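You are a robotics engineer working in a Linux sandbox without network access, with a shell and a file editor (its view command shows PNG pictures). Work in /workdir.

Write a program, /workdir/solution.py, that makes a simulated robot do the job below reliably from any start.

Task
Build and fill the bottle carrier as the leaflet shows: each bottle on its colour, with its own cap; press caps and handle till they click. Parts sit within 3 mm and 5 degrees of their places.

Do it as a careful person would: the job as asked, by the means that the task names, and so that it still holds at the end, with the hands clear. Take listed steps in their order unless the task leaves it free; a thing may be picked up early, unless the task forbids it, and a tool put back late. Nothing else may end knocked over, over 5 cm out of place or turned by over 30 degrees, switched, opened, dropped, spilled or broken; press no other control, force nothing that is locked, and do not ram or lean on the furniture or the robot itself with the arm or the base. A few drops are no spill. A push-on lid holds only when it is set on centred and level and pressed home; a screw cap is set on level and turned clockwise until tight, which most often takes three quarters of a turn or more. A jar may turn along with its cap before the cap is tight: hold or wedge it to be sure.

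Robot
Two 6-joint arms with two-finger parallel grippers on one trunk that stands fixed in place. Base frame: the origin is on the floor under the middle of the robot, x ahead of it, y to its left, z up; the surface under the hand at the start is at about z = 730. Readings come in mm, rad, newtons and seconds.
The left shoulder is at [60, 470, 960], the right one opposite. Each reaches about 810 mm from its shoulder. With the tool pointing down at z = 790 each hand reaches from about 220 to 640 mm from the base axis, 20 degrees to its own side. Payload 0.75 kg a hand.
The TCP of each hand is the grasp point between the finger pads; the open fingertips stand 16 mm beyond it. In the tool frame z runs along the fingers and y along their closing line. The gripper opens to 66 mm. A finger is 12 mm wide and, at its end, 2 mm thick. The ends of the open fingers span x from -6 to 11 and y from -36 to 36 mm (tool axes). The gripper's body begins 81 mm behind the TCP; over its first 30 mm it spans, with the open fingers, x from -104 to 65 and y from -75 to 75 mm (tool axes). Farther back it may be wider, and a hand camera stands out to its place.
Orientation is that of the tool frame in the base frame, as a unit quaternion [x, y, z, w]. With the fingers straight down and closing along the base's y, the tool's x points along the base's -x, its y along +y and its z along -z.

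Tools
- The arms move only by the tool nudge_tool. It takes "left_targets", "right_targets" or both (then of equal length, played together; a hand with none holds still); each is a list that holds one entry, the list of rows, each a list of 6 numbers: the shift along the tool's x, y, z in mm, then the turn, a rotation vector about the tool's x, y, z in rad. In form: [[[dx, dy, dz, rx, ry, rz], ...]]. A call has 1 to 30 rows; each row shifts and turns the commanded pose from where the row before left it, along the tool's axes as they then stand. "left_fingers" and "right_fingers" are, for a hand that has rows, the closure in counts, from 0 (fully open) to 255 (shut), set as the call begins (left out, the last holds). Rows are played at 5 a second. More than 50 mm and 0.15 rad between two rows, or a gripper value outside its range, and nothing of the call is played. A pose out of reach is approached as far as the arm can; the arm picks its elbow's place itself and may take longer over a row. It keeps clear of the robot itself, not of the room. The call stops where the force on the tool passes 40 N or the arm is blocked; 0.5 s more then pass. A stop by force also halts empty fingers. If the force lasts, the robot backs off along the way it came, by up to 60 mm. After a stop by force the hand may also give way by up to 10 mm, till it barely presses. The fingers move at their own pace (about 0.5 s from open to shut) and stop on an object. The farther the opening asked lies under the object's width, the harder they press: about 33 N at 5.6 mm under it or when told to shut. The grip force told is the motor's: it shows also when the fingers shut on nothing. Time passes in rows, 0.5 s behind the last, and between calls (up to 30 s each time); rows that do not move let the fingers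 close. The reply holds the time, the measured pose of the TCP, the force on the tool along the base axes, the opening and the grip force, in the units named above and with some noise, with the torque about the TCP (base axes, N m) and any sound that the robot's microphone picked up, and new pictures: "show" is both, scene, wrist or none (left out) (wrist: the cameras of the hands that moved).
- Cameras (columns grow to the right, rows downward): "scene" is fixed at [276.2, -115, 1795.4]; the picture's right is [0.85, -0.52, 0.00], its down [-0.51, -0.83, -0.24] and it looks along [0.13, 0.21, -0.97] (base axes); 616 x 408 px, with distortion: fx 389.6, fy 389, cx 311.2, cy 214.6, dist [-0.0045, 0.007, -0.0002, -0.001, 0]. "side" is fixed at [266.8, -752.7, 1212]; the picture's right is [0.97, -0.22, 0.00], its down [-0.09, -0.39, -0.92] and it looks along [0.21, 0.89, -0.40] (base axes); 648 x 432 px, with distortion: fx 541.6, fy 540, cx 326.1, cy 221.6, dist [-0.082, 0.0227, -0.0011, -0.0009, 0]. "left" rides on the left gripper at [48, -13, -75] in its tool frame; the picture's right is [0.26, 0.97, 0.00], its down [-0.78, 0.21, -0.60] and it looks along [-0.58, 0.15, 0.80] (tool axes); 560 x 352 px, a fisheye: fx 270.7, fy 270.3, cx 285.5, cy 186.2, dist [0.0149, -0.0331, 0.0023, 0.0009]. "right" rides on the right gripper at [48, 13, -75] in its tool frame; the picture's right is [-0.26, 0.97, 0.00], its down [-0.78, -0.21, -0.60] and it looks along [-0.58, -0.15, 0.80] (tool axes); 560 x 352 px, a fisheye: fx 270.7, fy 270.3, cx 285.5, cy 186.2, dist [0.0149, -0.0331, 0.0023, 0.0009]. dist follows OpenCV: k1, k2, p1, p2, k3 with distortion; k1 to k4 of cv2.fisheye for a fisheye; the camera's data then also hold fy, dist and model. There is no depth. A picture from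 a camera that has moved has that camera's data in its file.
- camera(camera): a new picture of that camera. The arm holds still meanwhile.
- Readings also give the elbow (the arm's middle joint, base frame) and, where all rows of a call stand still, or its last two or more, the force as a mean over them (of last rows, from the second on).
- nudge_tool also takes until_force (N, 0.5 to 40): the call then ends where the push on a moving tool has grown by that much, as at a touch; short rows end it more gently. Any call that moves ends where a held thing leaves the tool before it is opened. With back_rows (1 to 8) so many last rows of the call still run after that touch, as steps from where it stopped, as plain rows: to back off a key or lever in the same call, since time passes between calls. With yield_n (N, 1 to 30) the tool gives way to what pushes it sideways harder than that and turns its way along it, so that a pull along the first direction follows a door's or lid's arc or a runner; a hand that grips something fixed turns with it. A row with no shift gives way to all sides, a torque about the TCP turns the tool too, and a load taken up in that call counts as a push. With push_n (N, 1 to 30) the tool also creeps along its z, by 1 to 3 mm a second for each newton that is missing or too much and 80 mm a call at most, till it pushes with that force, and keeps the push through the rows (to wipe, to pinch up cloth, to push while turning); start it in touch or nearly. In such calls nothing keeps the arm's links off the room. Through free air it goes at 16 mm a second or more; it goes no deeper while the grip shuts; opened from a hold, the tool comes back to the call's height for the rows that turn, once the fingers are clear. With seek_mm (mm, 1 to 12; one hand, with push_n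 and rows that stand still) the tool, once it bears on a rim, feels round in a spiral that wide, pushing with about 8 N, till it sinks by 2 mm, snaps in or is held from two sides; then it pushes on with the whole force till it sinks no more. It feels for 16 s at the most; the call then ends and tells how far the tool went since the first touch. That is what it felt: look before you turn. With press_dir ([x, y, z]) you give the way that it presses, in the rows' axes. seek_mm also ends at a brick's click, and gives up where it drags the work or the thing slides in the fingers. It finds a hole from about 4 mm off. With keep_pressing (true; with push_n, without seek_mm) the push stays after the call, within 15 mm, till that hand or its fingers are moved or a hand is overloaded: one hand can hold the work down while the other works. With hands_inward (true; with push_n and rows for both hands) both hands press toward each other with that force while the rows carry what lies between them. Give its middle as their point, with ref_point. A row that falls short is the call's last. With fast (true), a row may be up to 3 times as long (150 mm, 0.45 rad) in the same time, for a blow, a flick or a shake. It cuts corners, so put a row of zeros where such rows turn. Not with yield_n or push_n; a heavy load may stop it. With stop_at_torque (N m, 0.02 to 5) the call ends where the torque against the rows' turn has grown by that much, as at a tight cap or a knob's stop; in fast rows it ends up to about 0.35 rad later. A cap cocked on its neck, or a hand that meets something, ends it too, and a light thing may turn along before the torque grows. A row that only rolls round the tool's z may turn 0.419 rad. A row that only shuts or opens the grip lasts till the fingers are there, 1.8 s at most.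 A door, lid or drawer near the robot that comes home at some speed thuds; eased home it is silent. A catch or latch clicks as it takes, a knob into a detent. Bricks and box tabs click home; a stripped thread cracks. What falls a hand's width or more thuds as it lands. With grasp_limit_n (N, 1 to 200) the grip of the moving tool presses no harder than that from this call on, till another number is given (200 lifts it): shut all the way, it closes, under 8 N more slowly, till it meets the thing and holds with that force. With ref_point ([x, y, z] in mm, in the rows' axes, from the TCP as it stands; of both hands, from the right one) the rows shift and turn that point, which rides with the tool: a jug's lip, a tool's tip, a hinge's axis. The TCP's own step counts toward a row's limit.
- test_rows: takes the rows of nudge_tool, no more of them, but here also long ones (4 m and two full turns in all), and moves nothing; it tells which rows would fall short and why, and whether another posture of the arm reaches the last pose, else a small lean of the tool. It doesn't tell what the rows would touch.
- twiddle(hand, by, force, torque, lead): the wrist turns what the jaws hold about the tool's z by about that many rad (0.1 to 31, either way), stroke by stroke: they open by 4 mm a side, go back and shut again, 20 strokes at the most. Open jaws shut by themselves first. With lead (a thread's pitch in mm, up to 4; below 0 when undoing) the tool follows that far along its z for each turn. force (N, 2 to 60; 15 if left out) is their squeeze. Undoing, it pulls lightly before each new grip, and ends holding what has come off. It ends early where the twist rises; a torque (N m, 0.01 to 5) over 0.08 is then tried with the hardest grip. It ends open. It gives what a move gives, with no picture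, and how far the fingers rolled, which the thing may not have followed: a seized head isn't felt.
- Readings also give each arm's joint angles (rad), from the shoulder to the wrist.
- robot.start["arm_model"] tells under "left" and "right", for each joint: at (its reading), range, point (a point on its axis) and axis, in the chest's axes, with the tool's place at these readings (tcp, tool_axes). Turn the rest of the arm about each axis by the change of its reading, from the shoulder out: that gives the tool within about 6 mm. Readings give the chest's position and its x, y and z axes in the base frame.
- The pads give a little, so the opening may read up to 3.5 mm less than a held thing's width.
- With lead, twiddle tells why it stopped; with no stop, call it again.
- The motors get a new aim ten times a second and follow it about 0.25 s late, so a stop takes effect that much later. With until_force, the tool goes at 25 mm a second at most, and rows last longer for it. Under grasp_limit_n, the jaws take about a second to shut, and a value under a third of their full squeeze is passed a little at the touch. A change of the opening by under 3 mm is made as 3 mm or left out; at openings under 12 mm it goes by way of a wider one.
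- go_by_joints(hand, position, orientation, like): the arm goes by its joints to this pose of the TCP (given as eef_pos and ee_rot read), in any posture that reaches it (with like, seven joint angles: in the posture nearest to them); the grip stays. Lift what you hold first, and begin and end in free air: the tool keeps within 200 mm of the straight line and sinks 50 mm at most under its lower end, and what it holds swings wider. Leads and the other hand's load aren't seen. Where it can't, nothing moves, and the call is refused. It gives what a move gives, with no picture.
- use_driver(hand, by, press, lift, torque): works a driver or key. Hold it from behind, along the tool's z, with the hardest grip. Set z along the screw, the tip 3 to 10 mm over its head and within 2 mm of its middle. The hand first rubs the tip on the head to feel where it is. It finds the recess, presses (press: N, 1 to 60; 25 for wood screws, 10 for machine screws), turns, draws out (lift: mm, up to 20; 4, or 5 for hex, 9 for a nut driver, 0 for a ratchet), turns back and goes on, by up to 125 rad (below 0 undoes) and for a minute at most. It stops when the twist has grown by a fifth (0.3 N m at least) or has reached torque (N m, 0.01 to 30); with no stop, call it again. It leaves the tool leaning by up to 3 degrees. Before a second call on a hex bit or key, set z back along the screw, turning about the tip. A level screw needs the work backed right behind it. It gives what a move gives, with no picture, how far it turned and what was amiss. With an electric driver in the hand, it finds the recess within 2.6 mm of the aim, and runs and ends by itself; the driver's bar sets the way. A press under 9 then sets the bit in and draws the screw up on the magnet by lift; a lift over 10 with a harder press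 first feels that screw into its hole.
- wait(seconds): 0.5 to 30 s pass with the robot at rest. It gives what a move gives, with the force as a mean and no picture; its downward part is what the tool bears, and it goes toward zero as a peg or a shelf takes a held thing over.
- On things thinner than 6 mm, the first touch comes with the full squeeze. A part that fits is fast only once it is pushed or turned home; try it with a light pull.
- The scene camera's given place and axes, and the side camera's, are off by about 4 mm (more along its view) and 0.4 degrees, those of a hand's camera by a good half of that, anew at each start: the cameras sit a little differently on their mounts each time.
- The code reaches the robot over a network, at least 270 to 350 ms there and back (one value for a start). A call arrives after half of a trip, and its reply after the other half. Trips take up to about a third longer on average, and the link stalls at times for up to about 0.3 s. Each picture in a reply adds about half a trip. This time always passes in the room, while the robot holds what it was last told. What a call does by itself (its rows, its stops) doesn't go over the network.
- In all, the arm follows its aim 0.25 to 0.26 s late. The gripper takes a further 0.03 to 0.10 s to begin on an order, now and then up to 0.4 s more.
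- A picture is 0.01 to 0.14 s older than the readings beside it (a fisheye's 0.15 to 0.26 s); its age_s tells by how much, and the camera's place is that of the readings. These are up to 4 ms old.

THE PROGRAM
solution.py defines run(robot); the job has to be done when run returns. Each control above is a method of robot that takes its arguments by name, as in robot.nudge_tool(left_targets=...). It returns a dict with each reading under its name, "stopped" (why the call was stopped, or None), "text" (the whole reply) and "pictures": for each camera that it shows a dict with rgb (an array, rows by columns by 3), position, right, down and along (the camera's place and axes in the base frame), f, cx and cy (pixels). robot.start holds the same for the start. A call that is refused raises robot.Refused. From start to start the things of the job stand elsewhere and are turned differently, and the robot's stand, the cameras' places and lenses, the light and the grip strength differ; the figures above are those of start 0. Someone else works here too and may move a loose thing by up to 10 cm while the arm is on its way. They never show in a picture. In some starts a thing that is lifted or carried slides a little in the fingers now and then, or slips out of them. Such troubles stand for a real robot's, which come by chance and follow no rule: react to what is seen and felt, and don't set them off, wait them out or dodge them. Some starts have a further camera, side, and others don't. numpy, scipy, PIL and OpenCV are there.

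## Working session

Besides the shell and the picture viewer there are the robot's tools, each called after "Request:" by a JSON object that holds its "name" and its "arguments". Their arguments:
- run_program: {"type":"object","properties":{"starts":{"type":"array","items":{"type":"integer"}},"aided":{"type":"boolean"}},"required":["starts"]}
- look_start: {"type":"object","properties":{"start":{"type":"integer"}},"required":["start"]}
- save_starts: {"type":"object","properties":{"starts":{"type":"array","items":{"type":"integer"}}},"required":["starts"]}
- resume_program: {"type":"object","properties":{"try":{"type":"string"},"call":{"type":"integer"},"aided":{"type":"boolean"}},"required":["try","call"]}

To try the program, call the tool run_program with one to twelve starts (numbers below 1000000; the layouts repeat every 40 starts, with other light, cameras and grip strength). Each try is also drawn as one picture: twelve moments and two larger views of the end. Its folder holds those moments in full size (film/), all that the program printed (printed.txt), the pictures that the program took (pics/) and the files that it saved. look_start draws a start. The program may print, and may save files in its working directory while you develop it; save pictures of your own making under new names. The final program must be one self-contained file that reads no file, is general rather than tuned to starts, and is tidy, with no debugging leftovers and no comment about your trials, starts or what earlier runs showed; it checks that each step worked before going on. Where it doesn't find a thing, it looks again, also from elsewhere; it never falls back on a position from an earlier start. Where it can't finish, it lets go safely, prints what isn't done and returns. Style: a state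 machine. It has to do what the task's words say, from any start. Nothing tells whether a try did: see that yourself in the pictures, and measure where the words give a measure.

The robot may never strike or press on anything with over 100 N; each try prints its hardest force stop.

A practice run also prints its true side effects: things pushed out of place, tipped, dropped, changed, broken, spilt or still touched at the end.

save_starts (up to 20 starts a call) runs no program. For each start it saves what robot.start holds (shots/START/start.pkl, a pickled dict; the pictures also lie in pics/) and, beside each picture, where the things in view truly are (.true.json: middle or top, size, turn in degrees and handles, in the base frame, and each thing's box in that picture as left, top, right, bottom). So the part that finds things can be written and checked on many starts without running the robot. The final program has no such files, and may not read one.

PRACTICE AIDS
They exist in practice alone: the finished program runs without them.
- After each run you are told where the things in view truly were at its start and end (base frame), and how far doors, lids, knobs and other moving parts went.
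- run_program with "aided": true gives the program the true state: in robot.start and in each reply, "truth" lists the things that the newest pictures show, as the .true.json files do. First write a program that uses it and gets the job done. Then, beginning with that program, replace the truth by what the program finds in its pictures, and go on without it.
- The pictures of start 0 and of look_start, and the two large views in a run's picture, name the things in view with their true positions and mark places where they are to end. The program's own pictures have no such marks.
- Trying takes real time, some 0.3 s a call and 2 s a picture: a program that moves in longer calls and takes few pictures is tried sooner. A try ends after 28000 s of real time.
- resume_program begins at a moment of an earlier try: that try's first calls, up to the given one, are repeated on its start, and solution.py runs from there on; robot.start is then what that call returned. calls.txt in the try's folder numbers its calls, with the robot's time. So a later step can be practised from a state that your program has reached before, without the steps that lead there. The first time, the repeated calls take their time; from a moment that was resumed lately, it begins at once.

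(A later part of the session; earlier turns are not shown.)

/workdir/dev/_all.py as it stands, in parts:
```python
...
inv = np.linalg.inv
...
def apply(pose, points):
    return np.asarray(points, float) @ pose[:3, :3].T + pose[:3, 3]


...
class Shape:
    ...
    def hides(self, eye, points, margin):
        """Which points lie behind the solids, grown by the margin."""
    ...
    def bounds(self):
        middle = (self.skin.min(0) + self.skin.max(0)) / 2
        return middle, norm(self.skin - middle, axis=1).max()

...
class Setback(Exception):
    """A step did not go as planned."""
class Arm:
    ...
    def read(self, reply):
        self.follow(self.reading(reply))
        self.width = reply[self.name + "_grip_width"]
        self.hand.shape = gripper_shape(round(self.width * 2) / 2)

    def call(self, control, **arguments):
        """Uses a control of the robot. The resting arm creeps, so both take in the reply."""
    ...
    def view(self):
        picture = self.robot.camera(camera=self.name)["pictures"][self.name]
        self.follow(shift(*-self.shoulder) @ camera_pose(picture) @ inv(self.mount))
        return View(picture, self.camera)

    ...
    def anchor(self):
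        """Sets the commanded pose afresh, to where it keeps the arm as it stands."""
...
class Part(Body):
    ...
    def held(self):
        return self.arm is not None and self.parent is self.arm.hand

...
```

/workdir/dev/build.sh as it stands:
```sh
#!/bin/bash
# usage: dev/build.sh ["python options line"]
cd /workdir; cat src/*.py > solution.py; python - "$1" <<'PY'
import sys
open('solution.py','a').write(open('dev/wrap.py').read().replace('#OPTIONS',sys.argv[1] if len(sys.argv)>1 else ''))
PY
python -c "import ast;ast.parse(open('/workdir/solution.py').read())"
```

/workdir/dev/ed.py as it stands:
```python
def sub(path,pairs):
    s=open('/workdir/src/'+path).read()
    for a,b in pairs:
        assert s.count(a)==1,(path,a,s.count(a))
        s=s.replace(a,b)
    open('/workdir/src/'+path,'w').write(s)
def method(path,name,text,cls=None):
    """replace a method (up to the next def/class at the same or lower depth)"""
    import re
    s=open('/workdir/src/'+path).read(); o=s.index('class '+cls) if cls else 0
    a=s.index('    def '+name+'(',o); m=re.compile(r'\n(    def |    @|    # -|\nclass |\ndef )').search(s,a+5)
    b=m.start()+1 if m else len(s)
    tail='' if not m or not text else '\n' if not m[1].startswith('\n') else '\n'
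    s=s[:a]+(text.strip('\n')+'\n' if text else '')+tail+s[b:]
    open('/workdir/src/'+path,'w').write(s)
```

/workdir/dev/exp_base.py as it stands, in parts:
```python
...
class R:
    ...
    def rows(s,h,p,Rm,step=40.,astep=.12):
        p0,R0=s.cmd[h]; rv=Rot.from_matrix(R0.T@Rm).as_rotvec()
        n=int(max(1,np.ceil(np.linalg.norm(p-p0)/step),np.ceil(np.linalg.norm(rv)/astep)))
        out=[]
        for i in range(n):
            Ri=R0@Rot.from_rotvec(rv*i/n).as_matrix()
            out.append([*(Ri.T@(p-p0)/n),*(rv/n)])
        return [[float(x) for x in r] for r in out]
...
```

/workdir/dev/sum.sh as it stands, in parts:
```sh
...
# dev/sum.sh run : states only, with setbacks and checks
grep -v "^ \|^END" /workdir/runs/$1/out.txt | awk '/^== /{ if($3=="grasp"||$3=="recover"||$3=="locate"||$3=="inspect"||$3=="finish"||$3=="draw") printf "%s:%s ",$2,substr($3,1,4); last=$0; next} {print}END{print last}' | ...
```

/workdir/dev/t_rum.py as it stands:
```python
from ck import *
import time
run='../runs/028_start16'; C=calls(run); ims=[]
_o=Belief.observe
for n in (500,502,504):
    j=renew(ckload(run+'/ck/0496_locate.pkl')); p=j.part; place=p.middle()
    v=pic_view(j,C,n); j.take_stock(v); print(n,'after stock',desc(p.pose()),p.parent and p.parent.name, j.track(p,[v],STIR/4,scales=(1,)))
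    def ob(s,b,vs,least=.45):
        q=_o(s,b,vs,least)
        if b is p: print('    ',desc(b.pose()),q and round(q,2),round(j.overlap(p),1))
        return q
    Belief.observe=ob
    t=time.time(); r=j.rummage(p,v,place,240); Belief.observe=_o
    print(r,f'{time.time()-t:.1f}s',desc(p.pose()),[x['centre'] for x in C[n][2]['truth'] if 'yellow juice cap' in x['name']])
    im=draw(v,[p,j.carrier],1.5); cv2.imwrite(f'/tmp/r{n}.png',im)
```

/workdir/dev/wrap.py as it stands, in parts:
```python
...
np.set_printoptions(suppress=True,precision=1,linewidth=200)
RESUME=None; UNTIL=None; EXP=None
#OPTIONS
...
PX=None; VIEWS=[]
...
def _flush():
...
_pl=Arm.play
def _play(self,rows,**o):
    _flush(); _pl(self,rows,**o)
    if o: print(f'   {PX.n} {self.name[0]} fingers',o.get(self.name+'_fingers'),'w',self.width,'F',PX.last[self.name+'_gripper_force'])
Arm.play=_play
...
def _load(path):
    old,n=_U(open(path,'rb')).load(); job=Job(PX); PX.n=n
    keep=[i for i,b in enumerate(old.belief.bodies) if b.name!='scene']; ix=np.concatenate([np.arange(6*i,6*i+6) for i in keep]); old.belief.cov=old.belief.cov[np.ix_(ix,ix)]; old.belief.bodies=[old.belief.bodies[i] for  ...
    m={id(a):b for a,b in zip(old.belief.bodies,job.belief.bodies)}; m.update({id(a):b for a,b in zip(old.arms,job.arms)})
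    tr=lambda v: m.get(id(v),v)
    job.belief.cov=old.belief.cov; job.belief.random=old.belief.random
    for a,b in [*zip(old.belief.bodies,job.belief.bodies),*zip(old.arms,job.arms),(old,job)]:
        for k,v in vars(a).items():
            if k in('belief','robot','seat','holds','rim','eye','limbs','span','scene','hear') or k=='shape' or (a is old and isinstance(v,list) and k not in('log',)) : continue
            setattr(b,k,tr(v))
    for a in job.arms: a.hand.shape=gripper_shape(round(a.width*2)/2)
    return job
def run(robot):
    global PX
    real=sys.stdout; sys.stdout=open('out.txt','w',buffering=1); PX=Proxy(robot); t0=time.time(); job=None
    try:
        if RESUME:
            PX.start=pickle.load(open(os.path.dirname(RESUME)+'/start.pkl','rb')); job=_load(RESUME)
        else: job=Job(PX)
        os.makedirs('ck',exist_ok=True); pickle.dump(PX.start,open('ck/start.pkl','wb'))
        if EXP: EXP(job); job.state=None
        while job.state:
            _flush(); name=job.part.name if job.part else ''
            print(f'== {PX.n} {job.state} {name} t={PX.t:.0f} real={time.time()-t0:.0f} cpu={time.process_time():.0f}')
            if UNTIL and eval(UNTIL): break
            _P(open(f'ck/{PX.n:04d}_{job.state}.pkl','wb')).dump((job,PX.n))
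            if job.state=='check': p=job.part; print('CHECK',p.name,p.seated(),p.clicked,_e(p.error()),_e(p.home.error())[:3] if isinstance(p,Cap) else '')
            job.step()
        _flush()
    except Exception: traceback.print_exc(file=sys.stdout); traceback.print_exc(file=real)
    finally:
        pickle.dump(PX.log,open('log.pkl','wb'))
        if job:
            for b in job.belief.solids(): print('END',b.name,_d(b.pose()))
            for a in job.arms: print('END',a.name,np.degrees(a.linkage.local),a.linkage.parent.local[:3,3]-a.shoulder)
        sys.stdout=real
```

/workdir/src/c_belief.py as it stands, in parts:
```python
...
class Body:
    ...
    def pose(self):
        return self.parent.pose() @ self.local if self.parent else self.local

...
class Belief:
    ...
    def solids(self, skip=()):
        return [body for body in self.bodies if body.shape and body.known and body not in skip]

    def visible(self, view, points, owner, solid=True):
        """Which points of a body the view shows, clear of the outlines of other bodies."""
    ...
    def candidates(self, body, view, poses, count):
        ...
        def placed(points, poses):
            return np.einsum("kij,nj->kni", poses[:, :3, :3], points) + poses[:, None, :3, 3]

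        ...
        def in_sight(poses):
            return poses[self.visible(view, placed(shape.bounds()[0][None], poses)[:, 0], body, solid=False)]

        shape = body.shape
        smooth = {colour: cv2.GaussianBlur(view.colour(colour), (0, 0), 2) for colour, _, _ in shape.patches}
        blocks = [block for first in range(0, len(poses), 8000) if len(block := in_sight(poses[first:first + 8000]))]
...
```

View /tmp/m.png

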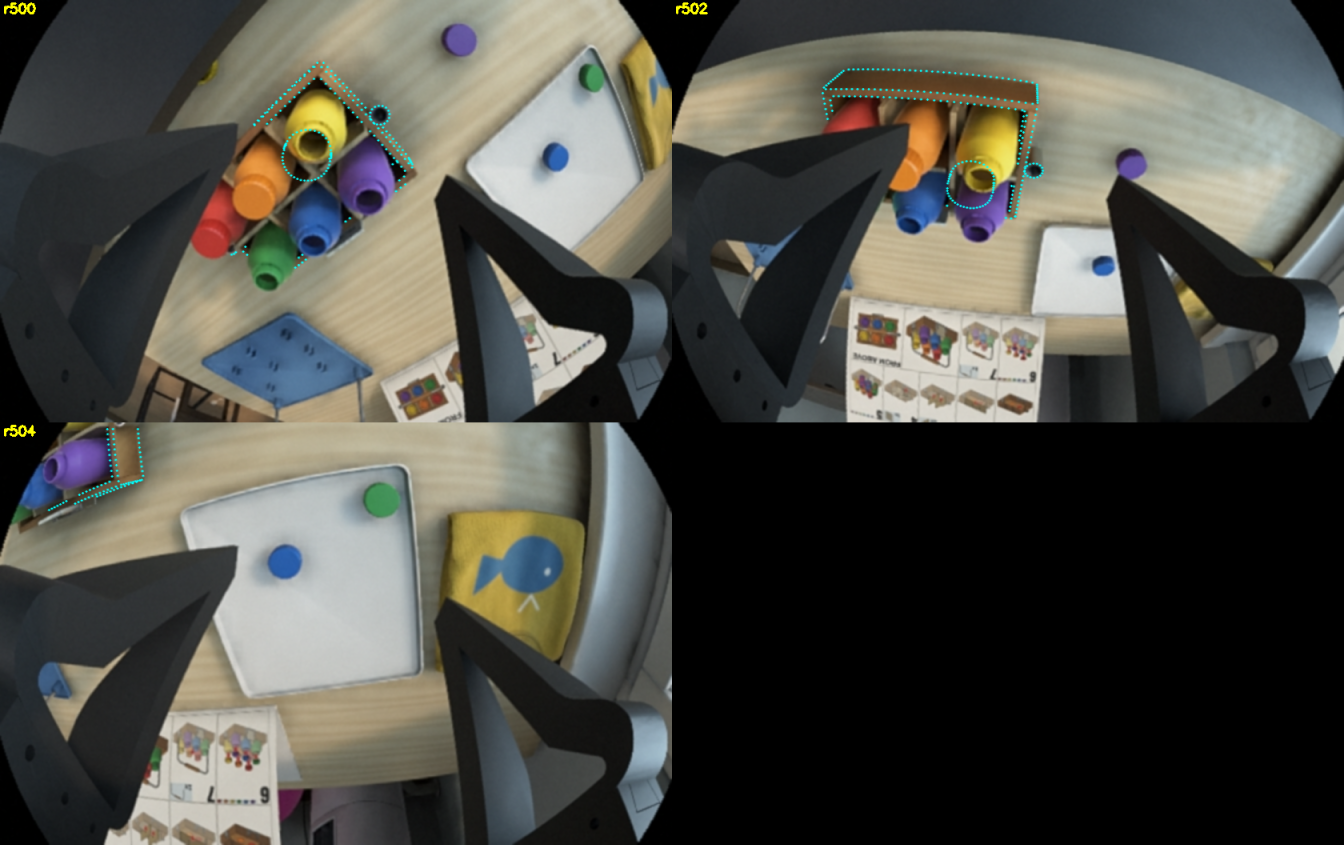

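```bash
cd /workdir/dev; python - <<'EOF'
from ed import *
sub('c_belief.py',[('''            return poses[self.visible(view, placed(shape.bounds()[0][None], poses)[:, 0], body, solid=False)]

        shape = body.shape
''','''            middles = placed(shape.bounds()[0][None], poses)[:, 0]
            shown = self.visible(view, middles, body, solid=False)
            for twin in self.solids():
                if shape.colour and twin.shape.colour == shape.colour:
                    back = inv(twin.pose())
                    shown &= ~twin.shape.hides(apply(back, eye), apply(back, 2 * middles - eye), 10)
            return poses[shown]

        shape, eye = body.shape, view.camera.pose()[:3, 3]
''')])
s=open('wrap.py').read()
s=s.replace("RESUME=None; UNTIL=None; EXP=None","RESUME=None; UNTIL=None; EXP=None; DROP=None")
s=s.replace("""def _play(self,rows,**o):
    _flush(); _pl(self,rows,**o)
""","""JOB=None; DROPPED=[]; RNG=None
def _play(self,rows,**o):
    _flush(); p=JOB and JOB.part
    if DROP and not o and JOB.state=='carry' and p.arm is self and p.held() and len(rows)>5 and p not in DROPPED:
        DROPPED.append(p)
        if DROP(p,RNG):
            k=int(RNG.integers(1,max(2,int(.7*len(rows))))); _pl(self,rows[:k]); print('EMULATED DROP',p.name,self.pose()[:3,3].round(),k,len(rows))
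            _pl(self,rows[k:k+2],**{self.name+'_fingers':int(max(0,(66-p.width-8)/.259))}); _pl(self,[[0.]*6]*2); self.call('wait',seconds=1); _pl(self,[[0.]*6]*2,**{self.name+'_fingers':255})
            print('   TRUTH',[(t['name'],t['centre'],t.get('tilt')) for t in PX.last.get('truth') or [] if all(w in t['name'] for w in p.name.split())])
            self.anchor(); raise Setback('emulated slip')
    _pl(self,rows,**o)
""")
s=s.replace("    global PX\n","    global PX,JOB,RNG\n")
s=s.replace("        os.makedirs('ck',exist_ok=True);","        JOB=job; RNG=np.random.default_rng(int(PX.start['pictures']['left']['rgb'].sum())+PX.n)\n        os.makedirs('ck',exist_ok=True);")
s=s.replace("'holds','rim'","'holds','picks','origin','rim'").replace("or k=='shape' or","or k=='shape' or (k=='opening' and not isinstance(b,Arm)) or")
open('wrap.py','w').write(s)
EOF
OMP_NUM_THREADS=1 python -u t_rum.py | tail -30
```

```text
500 after stock [284.6  80.4 841.5 -47.8   0.6] yellow bottle 0
     [181.   52.1 741.4 -90.   30. ] 0.24 -43.6
     [181.   52.1 741.4 -90.   30. ] 0.24 -43.6
     [186.1  48.5 774.7  74.1  90. ] 0.23 -34.8
     [186.1  48.5 774.7  74.1  90. ] 0.23 -34.8
     [182.2  62.4 766.4 -45.   30. ] 0.41 -39.0
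     [159.2  54.3 759.6 -44.4  24.6] 0.62 -60.0
     [156.5  36.6 731.2  88.5  29.7] 0.62 -60.0
     [156.5  36.6 731.2  88.5  29.7] None -60.0
     [192.3  58.7 813.4 -99.4  93.1] 0.49 -32.4
     [192.4  58.4 813.3 -99.1  93.3] 0.49 -32.4
     [192.4  67.3 790.4 -90.   30. ] 0.4 -33.4
     [192.4  67.3 790.4 -90.   30. ] 0.38 -33.4
     [192.4  56.3 790.4  90.   30. ] 0.29 -32.9
     [192.4  56.3 790.4  90.   30. ] 0.36 -32.9
     [190.3  70.1 854.7 180.   90. ] 0.34 -45.2
     [190.3  70.1 854.7 180.   90. ] 0.32 -45.2
False 5.6s [284.6  80.4 841.5 -47.8   0.6] []
502 after stock [284.7  80.2 841.4 -47.8   0.7] yellow bottle 0
     [267.1 105.1 790.1 -89.5 108.6] 0.67 7.0
     [267.  104.9 789.5 -89.9 109.1] 0.63 7.3
     [256.1 112.3 797.  -41.2  43.5] 0.52 5.9
     [256.3 109.6 800.  -41.8  41.2] 0.53 8.1
False 4.8s [284.7  80.2 841.4 -47.8   0.7] []
504 after stock [284.9  80.4 841.4 -47.9   0.7] yellow bottle None
False 2.5s [284.9  80.4 841.4 -47.9   0.7] []
```

```bash
cd /workdir; sed -i "s/self.anchor(); raise Setback('emulated slip')/JOB.setbacks=0; self.anchor(); raise Setback('emulated slip')/" dev/wrap.py; dev/build.sh "DROP=lambda p,r: r.random()<0.4; UNTIL='job.setbacks>6'"
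```

```text
(no output)
```

Request:
{"name": "run_program", "arguments": {"starts": [23,24,25,26,27,28,29,30], "aided": true}}

```text
start 23: the program ran to its end; ended at 611 s after 215 calls; force stops 0; side effects: none; picture: runs/029_start23/film.png
truly, at the start (base frame, mm): plywood carrier base middle [497.0, 48.0, 755.0], turned -159.0 degrees; long divider middle [535.0, -244.0, 766.0], turned -97.0 degrees; short divider middle [486.0, -192.0, 766.0], turned -97.0 degrees; short divider middle [431.0, -186.0, 766.0], turned -97.0 degrees; picnic name plate middle [441.0, -311.0, 765.0], turned -97.0 degrees; red juice bottle middle [525.0, 325.0, 789.0], turned -90.0 degrees; orange juice bottle middle [602.0, 401.0, 789.0], turned -90.0 degrees; yellow juice bottle middle [525.0, 249.0, 789.0], turned -90.0 degrees; green juice bottle middle [602.0, 249.0, 789.0], turned -90.0 degrees; blue juice bottle middle [525.0, 401.0, 789.0], turned -90.0 degrees; purple juice bottle middle [602.0, 325.0, 789.0], turned -90.0 degrees; red juice cap middle [463.0, 237.0, 744.0], turned -90.0 degrees; orange juice cap middle [306.0, 311.0, 738.0], turned 7.0 degrees; yellow juice cap middle [428.0, 401.0, 744.0], turned 22.0 degrees; green juice cap middle [382.0, 475.0, 738.0], turned 100.0 degrees; blue juice cap middle [463.0, 307.0, 744.0], turned -90.0 degrees
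truly, at the end (base frame, mm): plywood carrier base middle [307.0, 23.0, 755.0], turned -92.0 degrees; long divider middle [311.0, 23.0, 767.0], turned -92.0 degrees; short divider middle [493.0, 61.0, 732.0], turned 76.0 degrees; short divider middle [373.0, -188.0, 745.0], turned 147.0 degrees; picnic name plate middle [441.0, -311.0, 765.0], turned -97.0 degrees; red juice bottle middle [525.0, 325.0, 789.0], turned -90.0 degrees; orange juice bottle middle [602.0, 401.0, 789.0], turned -90.0 degrees; yellow juice bottle middle [525.0, 249.0, 789.0], turned -90.0 degrees; green juice bottle middle [602.0, 249.0, 789.0], turned -90.0 degrees; blue juice bottle middle [525.0, 401.0, 789.0], turned -90.0 degrees; purple juice bottle middle [602.0, 325.0, 789.0], turned -90.0 degrees; red juice cap middle [463.0, 237.0, 744.0], turned -90.0 degrees; orange juice cap middle [306.0, 311.0, 738.0], turned 7.0 degrees; yellow juice cap middle [428.0, 401.0, 744.0], turned 22.0 degrees; green juice cap middle [382.0, 475.0, 738.0], turned 100.0 degrees; blue juice cap middle [463.0, 307.0, 744.0], turned -90.0 degrees

start 24: the program ran to its end; ended at 559 s after 205 calls; force stops 1, the hardest at 60 N; side effects: none; picture: runs/029_start24/film.png
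truly, at the start (base frame, mm): plywood carrier base middle [463.0, 98.0, 755.0], turned 162.0 degrees; long divider middle [585.0, -189.0, 766.0], turned -93.0 degrees; short divider middle [532.0, -141.0, 766.0], turned -93.0 degrees; short divider middle [477.0, -139.0, 766.0], turned -93.0 degrees; picnic name plate middle [496.0, -263.0, 765.0], turned -93.0 degrees; red juice bottle middle [575.0, 375.0, 789.0], turned -90.0 degrees; orange juice bottle middle [652.0, 451.0, 789.0], turned -90.0 degrees; yellow juice bottle middle [575.0, 299.0, 789.0], turned -90.0 degrees; green juice bottle middle [652.0, 299.0, 789.0], turned -90.0 degrees; blue juice bottle middle [575.0, 451.0, 789.0], turned -90.0 degrees; purple juice bottle middle [652.0, 375.0, 789.0], turned -90.0 degrees; red juice cap middle [513.0, 287.0, 744.0], turned -90.0 degrees; orange juice cap middle [321.0, 320.0, 738.0], turned -124.0 degrees; yellow juice cap middle [513.0, 427.0, 744.0], turned -90.0 degrees; green juice cap middle [424.0, 523.0, 738.0], turned 117.0 degrees; blue juice cap middle [513.0, 357.0, 744.0], turned -90.0 degrees
truly, at the end (base frame, mm): plywood carrier base middle [315.0, 34.0, 755.0], turned 94.0 degrees; long divider middle [311.0, 34.0, 767.0], turned -86.0 degrees; short divider middle [488.0, -144.0, 763.0], turned -93.0 degrees; short divider middle [457.0, -136.0, 767.0], turned -93.0 degrees; picnic name plate middle [478.0, -260.0, 765.0], turned -93.0 degrees; red juice bottle middle [575.0, 375.0, 789.0], turned -90.0 degrees; orange juice bottle middle [652.0, 451.0, 789.0], turned -90.0 degrees; yellow juice bottle middle [575.0, 299.0, 789.0], turned -90.0 degrees; green juice bottle middle [652.0, 299.0, 789.0], turned -90.0 degrees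; blue juice bottle middle [575.0, 451.0, 789.0], turned -90.0 degrees; purple juice bottle middle [652.0, 375.0, 789.0], turned -90.0 degrees; red juice cap middle [513.0, 287.0, 744.0], turned -90.0 degrees; orange juice cap middle [321.0, 320.0, 738.0], turned -124.0 degrees; yellow juice cap middle [513.0, 427.0, 744.0], turned -90.0 degrees; green juice cap middle [424.0, 523.0, 738.0], turned 117.0 degrees; blue juice cap middle [513.0, 357.0, 744.0], turned -90.0 degrees

start 25: the program ran to its end; ended at 1346 s after 636 calls; force stops 0; side effects: none; picture: runs/029_start25/film.png
truly, at the start (base frame, mm): plywood carrier base middle [486.0, -3.0, 755.0], turned 160.0 degrees; long divider middle [532.0, -268.0, 766.0], turned -90.0 degrees; short divider middle [477.0, -223.0, 766.0], turned -90.0 degrees; short divider middle [422.0, -222.0, 766.0], turned -90.0 degrees; picnic name plate middle [446.0, -345.0, 765.0], turned -90.0 degrees; red juice bottle middle [525.0, 275.0, 789.0], turned -90.0 degrees; orange juice bottle middle [602.0, 351.0, 789.0], turned -90.0 degrees; yellow juice bottle middle [525.0, 199.0, 789.0], turned -90.0 degrees; green juice bottle middle [602.0, 199.0, 789.0], turned -90.0 degrees; blue juice bottle middle [525.0, 351.0, 789.0], turned -90.0 degrees; purple juice bottle middle [602.0, 275.0, 789.0], turned -90.0 degrees; red juice cap middle [463.0, 187.0, 744.0], turned -90.0 degrees; orange juice cap middle [405.0, 195.0, 744.0], turned -157.0 degrees; yellow juice cap middle [463.0, 327.0, 744.0], turned -90.0 degrees; green juice cap middle [415.0, 363.0, 744.0], turned -90.0 degrees; blue juice cap middle [463.0, 257.0, 744.0], turned -90.0 degrees
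truly, at the end (base frame, mm): plywood carrier base middle [317.0, 21.0, 755.0], turned 96.0 degrees; long divider middle [313.0, 19.0, 767.0], turned -84.0 degrees; short divider middle [316.0, -12.0, 767.0], turned -174.0 degrees; short divider middle [309.0, 52.0, 767.0], turned -174.0 degrees; picnic name plate middle [387.0, 28.0, 771.0], turned 96.0 degrees; red juice bottle middle [286.0, -47.0, 790.0], turned -99.0 degrees; orange juice bottle middle [280.0, 16.0, 790.0], turned -129.0 degrees; yellow juice bottle middle [273.0, 79.0, 790.0], turned -39.0 degrees; green juice bottle middle [352.0, -39.0, 790.0], turned -99.0 degrees; blue juice bottle middle [345.0, 24.0, 790.0], turned -114.0 degrees; purple juice bottle middle [333.0, 83.0, 790.0], turned -39.0 degrees; red juice cap middle [286.0, -47.0, 842.0], turned -84.0 degrees; orange juice cap middle [334.0, 337.0, 747.0], turned -162.0 degrees; yellow juice cap middle [440.0, 342.0, 746.0], turned -133.0 degrees; green juice cap middle [405.0, 340.0, 746.0], turned 64.0 degrees; blue juice cap middle [441.0, 308.0, 754.0], turned -45.0 degrees

start 26: the program ran to its end; ended at 1018 s after 288 calls; force stops 0; side effects: none; picture: runs/029_start26/film.png
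truly, at the start (base frame, mm): plywood carrier base middle [566.0, 88.0, 755.0], turned 0.0 degrees; long divider middle [575.0, -183.0, 766.0], turned -106.0 degrees; short divider middle [535.0, -125.0, 766.0], turned -106.0 degrees; short divider middle [482.0, -109.0, 766.0], turned -106.0 degrees; picnic name plate middle [472.0, -234.0, 765.0], turned -106.0 degrees; red juice bottle middle [579.0, 367.0, 789.0], turned -90.0 degrees; orange juice bottle middle [656.0, 443.0, 789.0], turned -90.0 degrees; yellow juice bottle middle [579.0, 291.0, 789.0], turned -90.0 degrees; green juice bottle middle [656.0, 291.0, 789.0], turned -90.0 degrees; blue juice bottle middle [579.0, 443.0, 789.0], turned -90.0 degrees; purple juice bottle middle [656.0, 367.0, 789.0], turned -90.0 degrees; red juice cap middle [443.0, 525.0, 738.0], turned -37.0 degrees; orange juice cap middle [469.0, 314.0, 744.0], turned -90.0 degrees; yellow juice cap middle [517.0, 419.0, 744.0], turned -90.0 degrees; green juice cap middle [469.0, 454.0, 744.0], turned -90.0 degrees; blue juice cap middle [517.0, 349.0, 744.0], turned -90.0 degrees
truly, at the end (base frame, mm): plywood carrier base middle [325.0, 32.0, 755.0], turned 90.0 degrees; long divider middle [321.0, 32.0, 767.0], turned -90.0 degrees; short divider middle [525.0, -108.0, 766.0], turned -108.0 degrees; short divider middle [482.0, -110.0, 766.0], turned -106.0 degrees; picnic name plate middle [472.0, -234.0, 765.0], turned -106.0 degrees; red juice bottle middle [579.0, 367.0, 789.0], turned -90.0 degrees; orange juice bottle middle [656.0, 443.0, 789.0], turned -90.0 degrees; yellow juice bottle middle [579.0, 291.0, 789.0], turned -90.0 degrees; green juice bottle middle [656.0, 291.0, 789.0], turned -90.0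 degrees; blue juice bottle middle [579.0, 443.0, 789.0], turned -90.0 degrees; purple juice bottle middle [656.0, 367.0, 789.0], turned -90.0 degrees; red juice cap middle [443.0, 525.0, 738.0], turned -37.0 degrees; orange juice cap middle [469.0, 314.0, 744.0], turned -90.0 degrees; yellow juice cap middle [517.0, 419.0, 744.0], turned -90.0 degrees; green juice cap middle [469.0, 454.0, 744.0], turned -90.0 degrees; blue juice cap middle [517.0, 349.0, 744.0], turned -90.0 degrees

start 27: the program ran to its end; ended at 465 s after 180 calls; force stops 0; side effects: none; picture: runs/029_start27/film.png
truly, at the start (base frame, mm): plywood carrier base middle [470.0, -5.0, 755.0], turned -165.0 degrees; long divider middle [526.0, -262.0, 766.0], turned -89.0 degrees; short divider middle [471.0, -217.0, 766.0], turned -89.0 degrees; short divider middle [416.0, -218.0, 766.0], turned -89.0 degrees; picnic name plate middle [442.0, -341.0, 765.0], turned -89.0 degrees; red juice bottle middle [525.0, 275.0, 789.0], turned -90.0 degrees; orange juice bottle middle [602.0, 351.0, 789.0], turned -90.0 degrees; yellow juice bottle middle [525.0, 199.0, 789.0], turned -90.0 degrees; green juice bottle middle [602.0, 199.0, 789.0], turned -90.0 degrees; blue juice bottle middle [525.0, 351.0, 789.0], turned -90.0 degrees; purple juice bottle middle [602.0, 275.0, 789.0], turned -90.0 degrees; red juice cap middle [463.0, 187.0, 744.0], turned -90.0 degrees; orange juice cap middle [414.0, 198.0, 744.0], turned 92.0 degrees; yellow juice cap middle [372.0, 422.0, 738.0], turned 159.0 degrees; green juice cap middle [415.0, 363.0, 744.0], turned -90.0 degrees; blue juice cap middle [463.0, 257.0, 744.0], turned -90.0 degrees
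truly, at the end (base frame, mm): plywood carrier base middle [314.0, 24.0, 755.0], turned -93.0 degrees; long divider middle [436.0, -96.0, 763.0], turned -88.0 degrees; short divider middle [471.0, -217.0, 766.0], turned -89.0 degrees; short divider middle [414.0, -218.0, 767.0], turned -89.0 degrees; picnic name plate middle [442.0, -341.0, 765.0], turned -89.0 degrees; red juice bottle middle [525.0, 275.0, 789.0], turned -90.0 degrees; orange juice bottle middle [602.0, 351.0, 789.0], turned -90.0 degrees; yellow juice bottle middle [525.0, 199.0, 789.0], turned -90.0 degrees; green juice bottle middle [602.0, 199.0, 789.0], turned -90.0 degrees; blue juice bottle middle [525.0, 351.0, 789.0], turned -90.0 degrees; purple juice bottle middle [602.0, 275.0, 789.0], turned -90.0 degrees; red juice cap middle [463.0, 187.0, 744.0], turned -90.0 degrees; orange juice cap middle [414.0, 198.0, 744.0], turned 92.0 degrees; yellow juice cap middle [372.0, 422.0, 738.0], turned 159.0 degrees; green juice cap middle [415.0, 363.0, 744.0], turned -90.0 degrees; blue juice cap middle [463.0, 257.0, 744.0], turned -90.0 degrees

start 28: the program ran to its end; ended at 1831 s after 889 calls; force stops 0; side effects: none; picture: runs/029_start28/film.png
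truly, at the start (base frame, mm): plywood carrier base middle [514.0, -5.0, 755.0], turned 7.0 degrees; long divider middle [588.0, -283.0, 766.0], turned -93.0 degrees; short divider middle [535.0, -236.0, 766.0], turned -93.0 degrees; short divider middle [480.0, -233.0, 766.0], turned -93.0 degrees; picnic name plate middle [499.0, -357.0, 765.0], turned -93.0 degrees; red juice bottle middle [575.0, 275.0, 789.0], turned -90.0 degrees; orange juice bottle middle [652.0, 351.0, 789.0], turned -90.0 degrees; yellow juice bottle middle [565.0, 189.0, 789.0], turned -61.0 degrees; green juice bottle middle [652.0, 199.0, 789.0], turned -90.0 degrees; blue juice bottle middle [575.0, 351.0, 789.0], turned -90.0 degrees; purple juice bottle middle [652.0, 275.0, 789.0], turned -90.0 degrees; red juice cap middle [498.0, 190.0, 744.0], turned -1.0 degrees; orange juice cap middle [374.0, 147.0, 738.0], turned -106.0 degrees; yellow juice cap middle [497.0, 429.0, 739.0], turned -90.0 degrees; green juice cap middle [495.0, 335.0, 744.0], turned 8.0 degrees; blue juice cap middle [513.0, 257.0, 744.0], turned -90.0 degrees
truly, at the end (base frame, mm): plywood carrier base middle [319.0, 4.0, 755.0], turned 88.0 degrees; long divider middle [314.0, 4.0, 767.0], turned -92.0 degrees; short divider middle [313.0, -28.0, 767.0], turned 178.0 degrees; short divider middle [315.0, 36.0, 767.0], turned 178.0 degrees; picnic name plate middle [390.0, 1.0, 771.0], turned 88.0 degrees; red juice bottle middle [279.0, -59.0, 790.0], turned -105.0 degrees; orange juice bottle middle [281.0, 4.0, 790.0], turned -17.0 degrees; yellow juice bottle middle [285.0, 69.0, 790.0], turned -79.0 degrees; green juice bottle middle [345.0, -62.0, 790.0], turned -123.0 degrees; blue juice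 bottle middle [347.0, 4.0, 790.0], turned -123.0 degrees; purple juice bottle middle [350.0, 68.0, 790.0], turned 132.0 degrees; red juice cap middle [279.0, -59.0, 842.0], turned -18.0 degrees; orange juice cap middle [281.0, 4.0, 842.0], turned -111.0 degrees; yellow juice cap middle [285.0, 69.0, 842.0], turned -135.0 degrees; green juice cap middle [345.0, -62.0, 842.0], turned -85.0 degrees; blue juice cap middle [347.0, 4.0, 842.0], turned -120.0 degrees

start 29: the program ran to its end; ended at 792 s after 237 calls; force stops 0; side effects: none; picture: runs/029_start29/film.png
truly, at the start (base frame, mm): plywood carrier base middle [558.0, 5.0, 755.0], turned -162.0 degrees; long divider middle [569.0, -284.0, 766.0], turned -92.0 degrees; short divider middle [516.0, -237.0, 766.0], turned -92.0 degrees; short divider middle [461.0, -235.0, 766.0], turned -92.0 degrees; picnic name plate middle [481.0, -359.0, 765.0], turned -92.0 degrees; red juice bottle middle [580.0, 275.0, 789.0], turned -91.0 degrees; orange juice bottle middle [659.0, 349.0, 789.0], turned -91.0 degrees; yellow juice bottle middle [579.0, 199.0, 789.0], turned -91.0 degrees; green juice bottle middle [656.0, 197.0, 789.0], turned -91.0 degrees; blue juice bottle middle [582.0, 351.0, 789.0], turned -91.0 degrees; purple juice bottle middle [657.0, 273.0, 789.0], turned -91.0 degrees; red juice cap middle [516.0, 188.0, 744.0], turned -91.0 degrees; orange juice cap middle [328.0, 202.0, 738.0], turned -177.0 degrees; yellow juice cap middle [520.0, 328.0, 744.0], turned -91.0 degrees; green juice cap middle [472.0, 365.0, 744.0], turned -91.0 degrees; blue juice cap middle [518.0, 258.0, 744.0], turned -91.0 degrees
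truly, at the end (base frame, mm): plywood carrier base middle [306.0, 24.0, 755.0], turned -92.0 degrees; long divider middle [310.0, 23.0, 767.0], turned -92.0 degrees; short divider middle [407.0, -122.0, 732.0], turned -106.0 degrees; short divider middle [336.0, -231.0, 805.0], turned -117.0 degrees; picnic name plate middle [332.0, -275.0, 799.0], turned -123.0 degrees; red juice bottle middle [580.0, 275.0, 789.0], turned -91.0 degrees; orange juice bottle middle [659.0, 349.0, 789.0], turned -91.0 degrees; yellow juice bottle middle [579.0, 199.0, 789.0], turned -91.0 degrees; green juice bottle middle [656.0, 197.0, 789.0], turned -91.0 degrees; blue juice bottle middle [582.0, 351.0, 789.0], turned -91.0 degrees; purple juice bottle middle [657.0, 273.0, 789.0], turned -91.0 degrees; red juice cap middle [516.0, 188.0, 744.0], turned -91.0 degrees; orange juice cap middle [328.0, 202.0, 738.0], turned -177.0 degrees; yellow juice cap middle [520.0, 328.0, 744.0], turned -91.0 degrees; green juice cap middle [472.0, 365.0, 744.0], turned -91.0 degrees; blue juice cap middle [518.0, 258.0, 744.0], turned -91.0 degrees

start 30: the program ran to its end; ended at 747 s after 181 calls; force stops 0; side effects: none; picture: runs/029_start30/film.png
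truly, at the start (base frame, mm): plywood carrier base middle [536.0, -43.0, 755.0], turned 169.0 degrees; long divider middle [530.0, -285.0, 766.0], turned -90.0 degrees; short divider middle [475.0, -240.0, 766.0], turned -90.0 degrees; short divider middle [420.0, -240.0, 766.0], turned -90.0 degrees; picnic name plate middle [445.0, -363.0, 765.0], turned -90.0 degrees; red juice bottle middle [543.0, 277.0, 789.0], turned -90.0 degrees; orange juice bottle middle [619.0, 354.0, 789.0], turned -90.0 degrees; yellow juice bottle middle [544.0, 201.0, 789.0], turned -90.0 degrees; green juice bottle middle [621.0, 202.0, 789.0], turned -90.0 degrees; blue juice bottle middle [542.0, 353.0, 789.0], turned -90.0 degrees; purple juice bottle middle [620.0, 278.0, 789.0], turned -90.0 degrees; red juice cap middle [482.0, 189.0, 744.0], turned -90.0 degrees; orange juice cap middle [347.0, 145.0, 738.0], turned 59.0 degrees; yellow juice cap middle [481.0, 329.0, 744.0], turned -90.0 degrees; green juice cap middle [432.0, 364.0, 744.0], turned -90.0 degrees; blue juice cap middle [481.0, 259.0, 744.0], turned -90.0 degrees
truly, at the end (base frame, mm): plywood carrier base middle [315.0, -1.0, 755.0], turned 92.0 degrees; long divider middle [452.0, -42.0, 732.0], turned -88.0 degrees; short divider middle [475.0, -240.0, 766.0], turned -90.0 degrees; short divider middle [420.0, -240.0, 766.0], turned -90.0 degrees; picnic name plate middle [445.0, -363.0, 765.0], turned -90.0 degrees; red juice bottle middle [543.0, 277.0, 789.0], turned -90.0 degrees; orange juice bottle middle [619.0, 354.0, 789.0], turned -90.0 degrees; yellow juice bottle middle [544.0, 201.0, 789.0], turned -90.0 degrees; green juice bottle middle [621.0, 202.0, 789.0], turned -90.0 degrees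; blue juice bottle middle [542.0, 353.0, 789.0], turned -90.0 degrees; purple juice bottle middle [620.0, 278.0, 789.0], turned -90.0 degrees; red juice cap middle [482.0, 189.0, 744.0], turned -90.0 degrees; orange juice cap middle [347.0, 145.0, 738.0], turned 59.0 degrees; yellow juice cap middle [481.0, 329.0, 744.0], turned -90.0 degrees; green juice cap middle [432.0, 364.0, 744.0], turned -90.0 degrees; blue juice cap middle [481.0, 259.0, 744.0], turned -90.0 degrees
```

```bash
cd /workdir; for s in 23 24 25 26 27 28 29 30; do echo "--- $s"; grep -v "^ \|^END" runs/029_start$s/out.txt | awk '/^== /{ if($3!="choose"&&$3!="insert"&&$3!="release"&&$3!="check"&&$3!="centre"&&$3!="carry"&&$3!="press") printf "%s:%s ",$2,substr($3,1,4); next} /^CHECK/{ printf "[%s %s] ",$2,$4; next} {print}' | sed 's/  */ /g' | cut -c1-220; done
```

```text
--- 23
0:wake 11:orie 22:surv 33:draw 48:draw 48:cali 61:gras [long True] 97:gras EMULATED DROP short divider [ 444. -116. 885.] 12 31
carry: emulated slip
113:reco 114:loca 122:gras EMULATED DROP short divider [383. -70. 894.] 13 22
carry: emulated slip
137:reco 138:loca 147:gras grasp: the short divider is not as it was seen
155:reco 157:loca 171:gras grasp: the short divider is not as it was seen
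177:reco 179:loca 186:gras grasp: the short divider is not as it was seen
192:reco 194:loca 197:gras grasp: the short divider is not as it was seen
201:reco 201:loca 204:gras grasp: the short divider is not as it was seen
208:reco 208:loca 211:gras grasp: the short divider is not as it was seen
215:reco 
--- 24
0:wake 10:orie 21:surv 32:draw 48:draw 48:cali 61:gras [long True] 93:gras EMULATED DROP short divider [ 533. -170. 887.] 4 26
carry: emulated slip
110:reco 111:loca 118:gras grasp: the right arm was stopped: stopped in row 1 (right hand): the force on the tool passed its limit at 60 N (the readings are from after the stop); the commanded pose is now the measured on
133:reco 135:loca 138:gras carry: the right arm was stopped: stopped in row 8 (right hand): the held thing left the tool; the commanded pose is now the measured one
151:reco 152:loca 159:gras grasp: the short divider is not as it was seen
165:reco 167:loca 170:gras grasp: the fingers missed the short divider
184:reco 186:loca choose: no room to take the short divider
197:reco 197:loca 200:gras grasp: the short divider is not as it was seen
205:reco 
--- 25
0:wake 10:orie 26:surv 35:draw 51:draw 51:cali 64:gras [long True] 100:gras [short True] 134:gras [short True] 165:gras grasp: the name plate is not as it was seen
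171:reco 173:loca 177:gras [name True] 213:gras [green True] 249:gras EMULATED DROP purple bottle [478. 144. 949.] 14 28
carry: emulated slip
263:reco 264:loca 300:gras 309:hand [purple True] 341:gras [orange True] 372:gras EMULATED DROP yellow bottle [380. 98. 944.] 15 27
carry: emulated slip
387:reco 388:loca 412:gras 423:hand carry: the right arm has no free way
439:reco carry: the right arm has no free way
440:reco carry: the right arm has no free way
441:reco 442:put_ 447:loca 450:gras [yellow True] 481:gras [red True] 515:gras [blue True] 539:gras [red True] [red True] 583:gras release: the orange cap is not where it was left
613:reco 613:loca 619:gras grasp: the orange cap is not as it was seen
625:reco 627:loca 630:gras grasp: the orange cap is not as it was seen
636:reco 
--- 26
0:wake 11:orie 23:surv 42:draw 58:draw 58:cali 71:gras [long True] 102:gras EMULATED DROP short divider [ 514. -123. 889.] 5 24
carry: emulated slip
118:reco 119:loca 126:gras grasp: the short divider is not as it was seen
132:reco 132:loca 174:gras EMULATED DROP short divider [ 471. -126. 833.] 1 31
carry: emulated slip
189:reco 190:loca choose: no room to take the short divider
201:reco 201:loca 214:gras grasp: the short divider is not as it was seen
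222:reco 224:loca 241:gras grasp: the short divider is not as it was seen
245:reco 245:loca 259:gras grasp: the fingers missed the short divider
271:reco 273:loca 276:gras grasp: the short divider is not as it was seen
282:reco 284:loca 287:aban 287:fini 288:repo not done: short divider, short divider, name plate, red bottle, orange bottle, yellow bottle, green bottle, blue bottle, purple bottle, red cap, orange cap, yellow cap, green 
--- 27
0:wake 10:orie 26:surv 39:draw 60:draw 60:cali 74:gras EMULATED DROP long divider [ 458. -166. 910.] 17 35
carry: emulated slip
92:reco 93:loca 97:gras grasp: the fingers missed the long divider
107:reco 109:loca 115:gras grasp: the fingers missed the long divider
123:reco 125:loca 129:gras grasp: the long divider is not as it was seen
135:reco 137:loca 141:gras grasp: the fingers missed the long divider
149:reco 151:loca 155:gras grasp: the fingers missed the long divider
165:reco 167:loca 171:gras grasp: the fingers missed the long divider
180:reco 
--- 28
0:wake 10:orie 26:surv 35:draw 52:draw 52:cali 66:gras [long True] 99:gras [short True] 130:gras [short True] 161:gras [name True] 193:gras [green True] 224:gras [purple True] 258:gras EMULATED DROP orange bottle [479. 9
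carry: emulated slip
274:reco 275:loca 309:gras 318:hand [orange True] 356:gras [yellow True] 387:gras EMULATED DROP red bottle [403. 18. 948.] 12 21
carry: emulated slip
403:reco 404:loca 427:gras 436:hand [red True] 473:gras [blue True] 504:gras [red True] [red True] 544:gras EMULATED DROP orange cap [345. 144. 829.] 3 23
carry: emulated slip
561:reco 562:loca 566:gras [orange True] [orange True] 607:gras [yellow True] [yellow True] 650:gras [green True] [green True] 695:gras [blue True] [blue True] 740:gras [blue True] 757:gras grasp: the purple cap is not a
763:reco 765:loca 769:gras EMULATED DROP purple cap [469. 184. 798.] 1 16
carry: emulated slip
785:reco 786:loca 789:gras [purple True] [purple True] 832:insp 839:gras [handle False] [handle True] 880:insp 888:fini 889:repo The carrier is built and filled.
--- 29
0:wake 10:orie 17:surv 30:draw 47:draw 47:cali 61:gras [long True] 98:gras EMULATED DROP short divider [ 472. -153. 872.] 13 34
carry: emulated slip
115:reco 116:loca 131:gras grasp: the short divider is not as it was seen
135:reco 137:loca 140:gras grasp: the fingers missed the short divider
148:reco 150:loca 153:gras grasp: the short divider is not as it was seen
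159:reco 161:loca 164:gras carry: the right arm was stopped: stopped in row 15 (right hand): the held thing left the tool; the commanded pose is now the measured one
180:reco 181:loca 188:gras grasp: the short divider is not as it was seen
192:reco 192:loca 233:gras grasp: the short divider is not as it was seen
237:reco 
--- 30
0:wake 10:orie 21:surv 30:draw 48:draw 48:cali 63:gras EMULATED DROP long divider [ 426. -150. 893.] 21 34
carry: emulated slip
80:reco 81:loca 102:gras grasp: the long divider is not as it was seen
106:reco 106:loca choose: no room to take the long divider
111:reco 111:loca choose: no room to take the long divider
144:reco 144:loca 148:gras grasp: the long divider is not as it was seen
154:reco 156:loca 163:gras grasp: the fingers missed the long divider
172:reco 174:loca choose: no room to take the long divider
181:reco 
```

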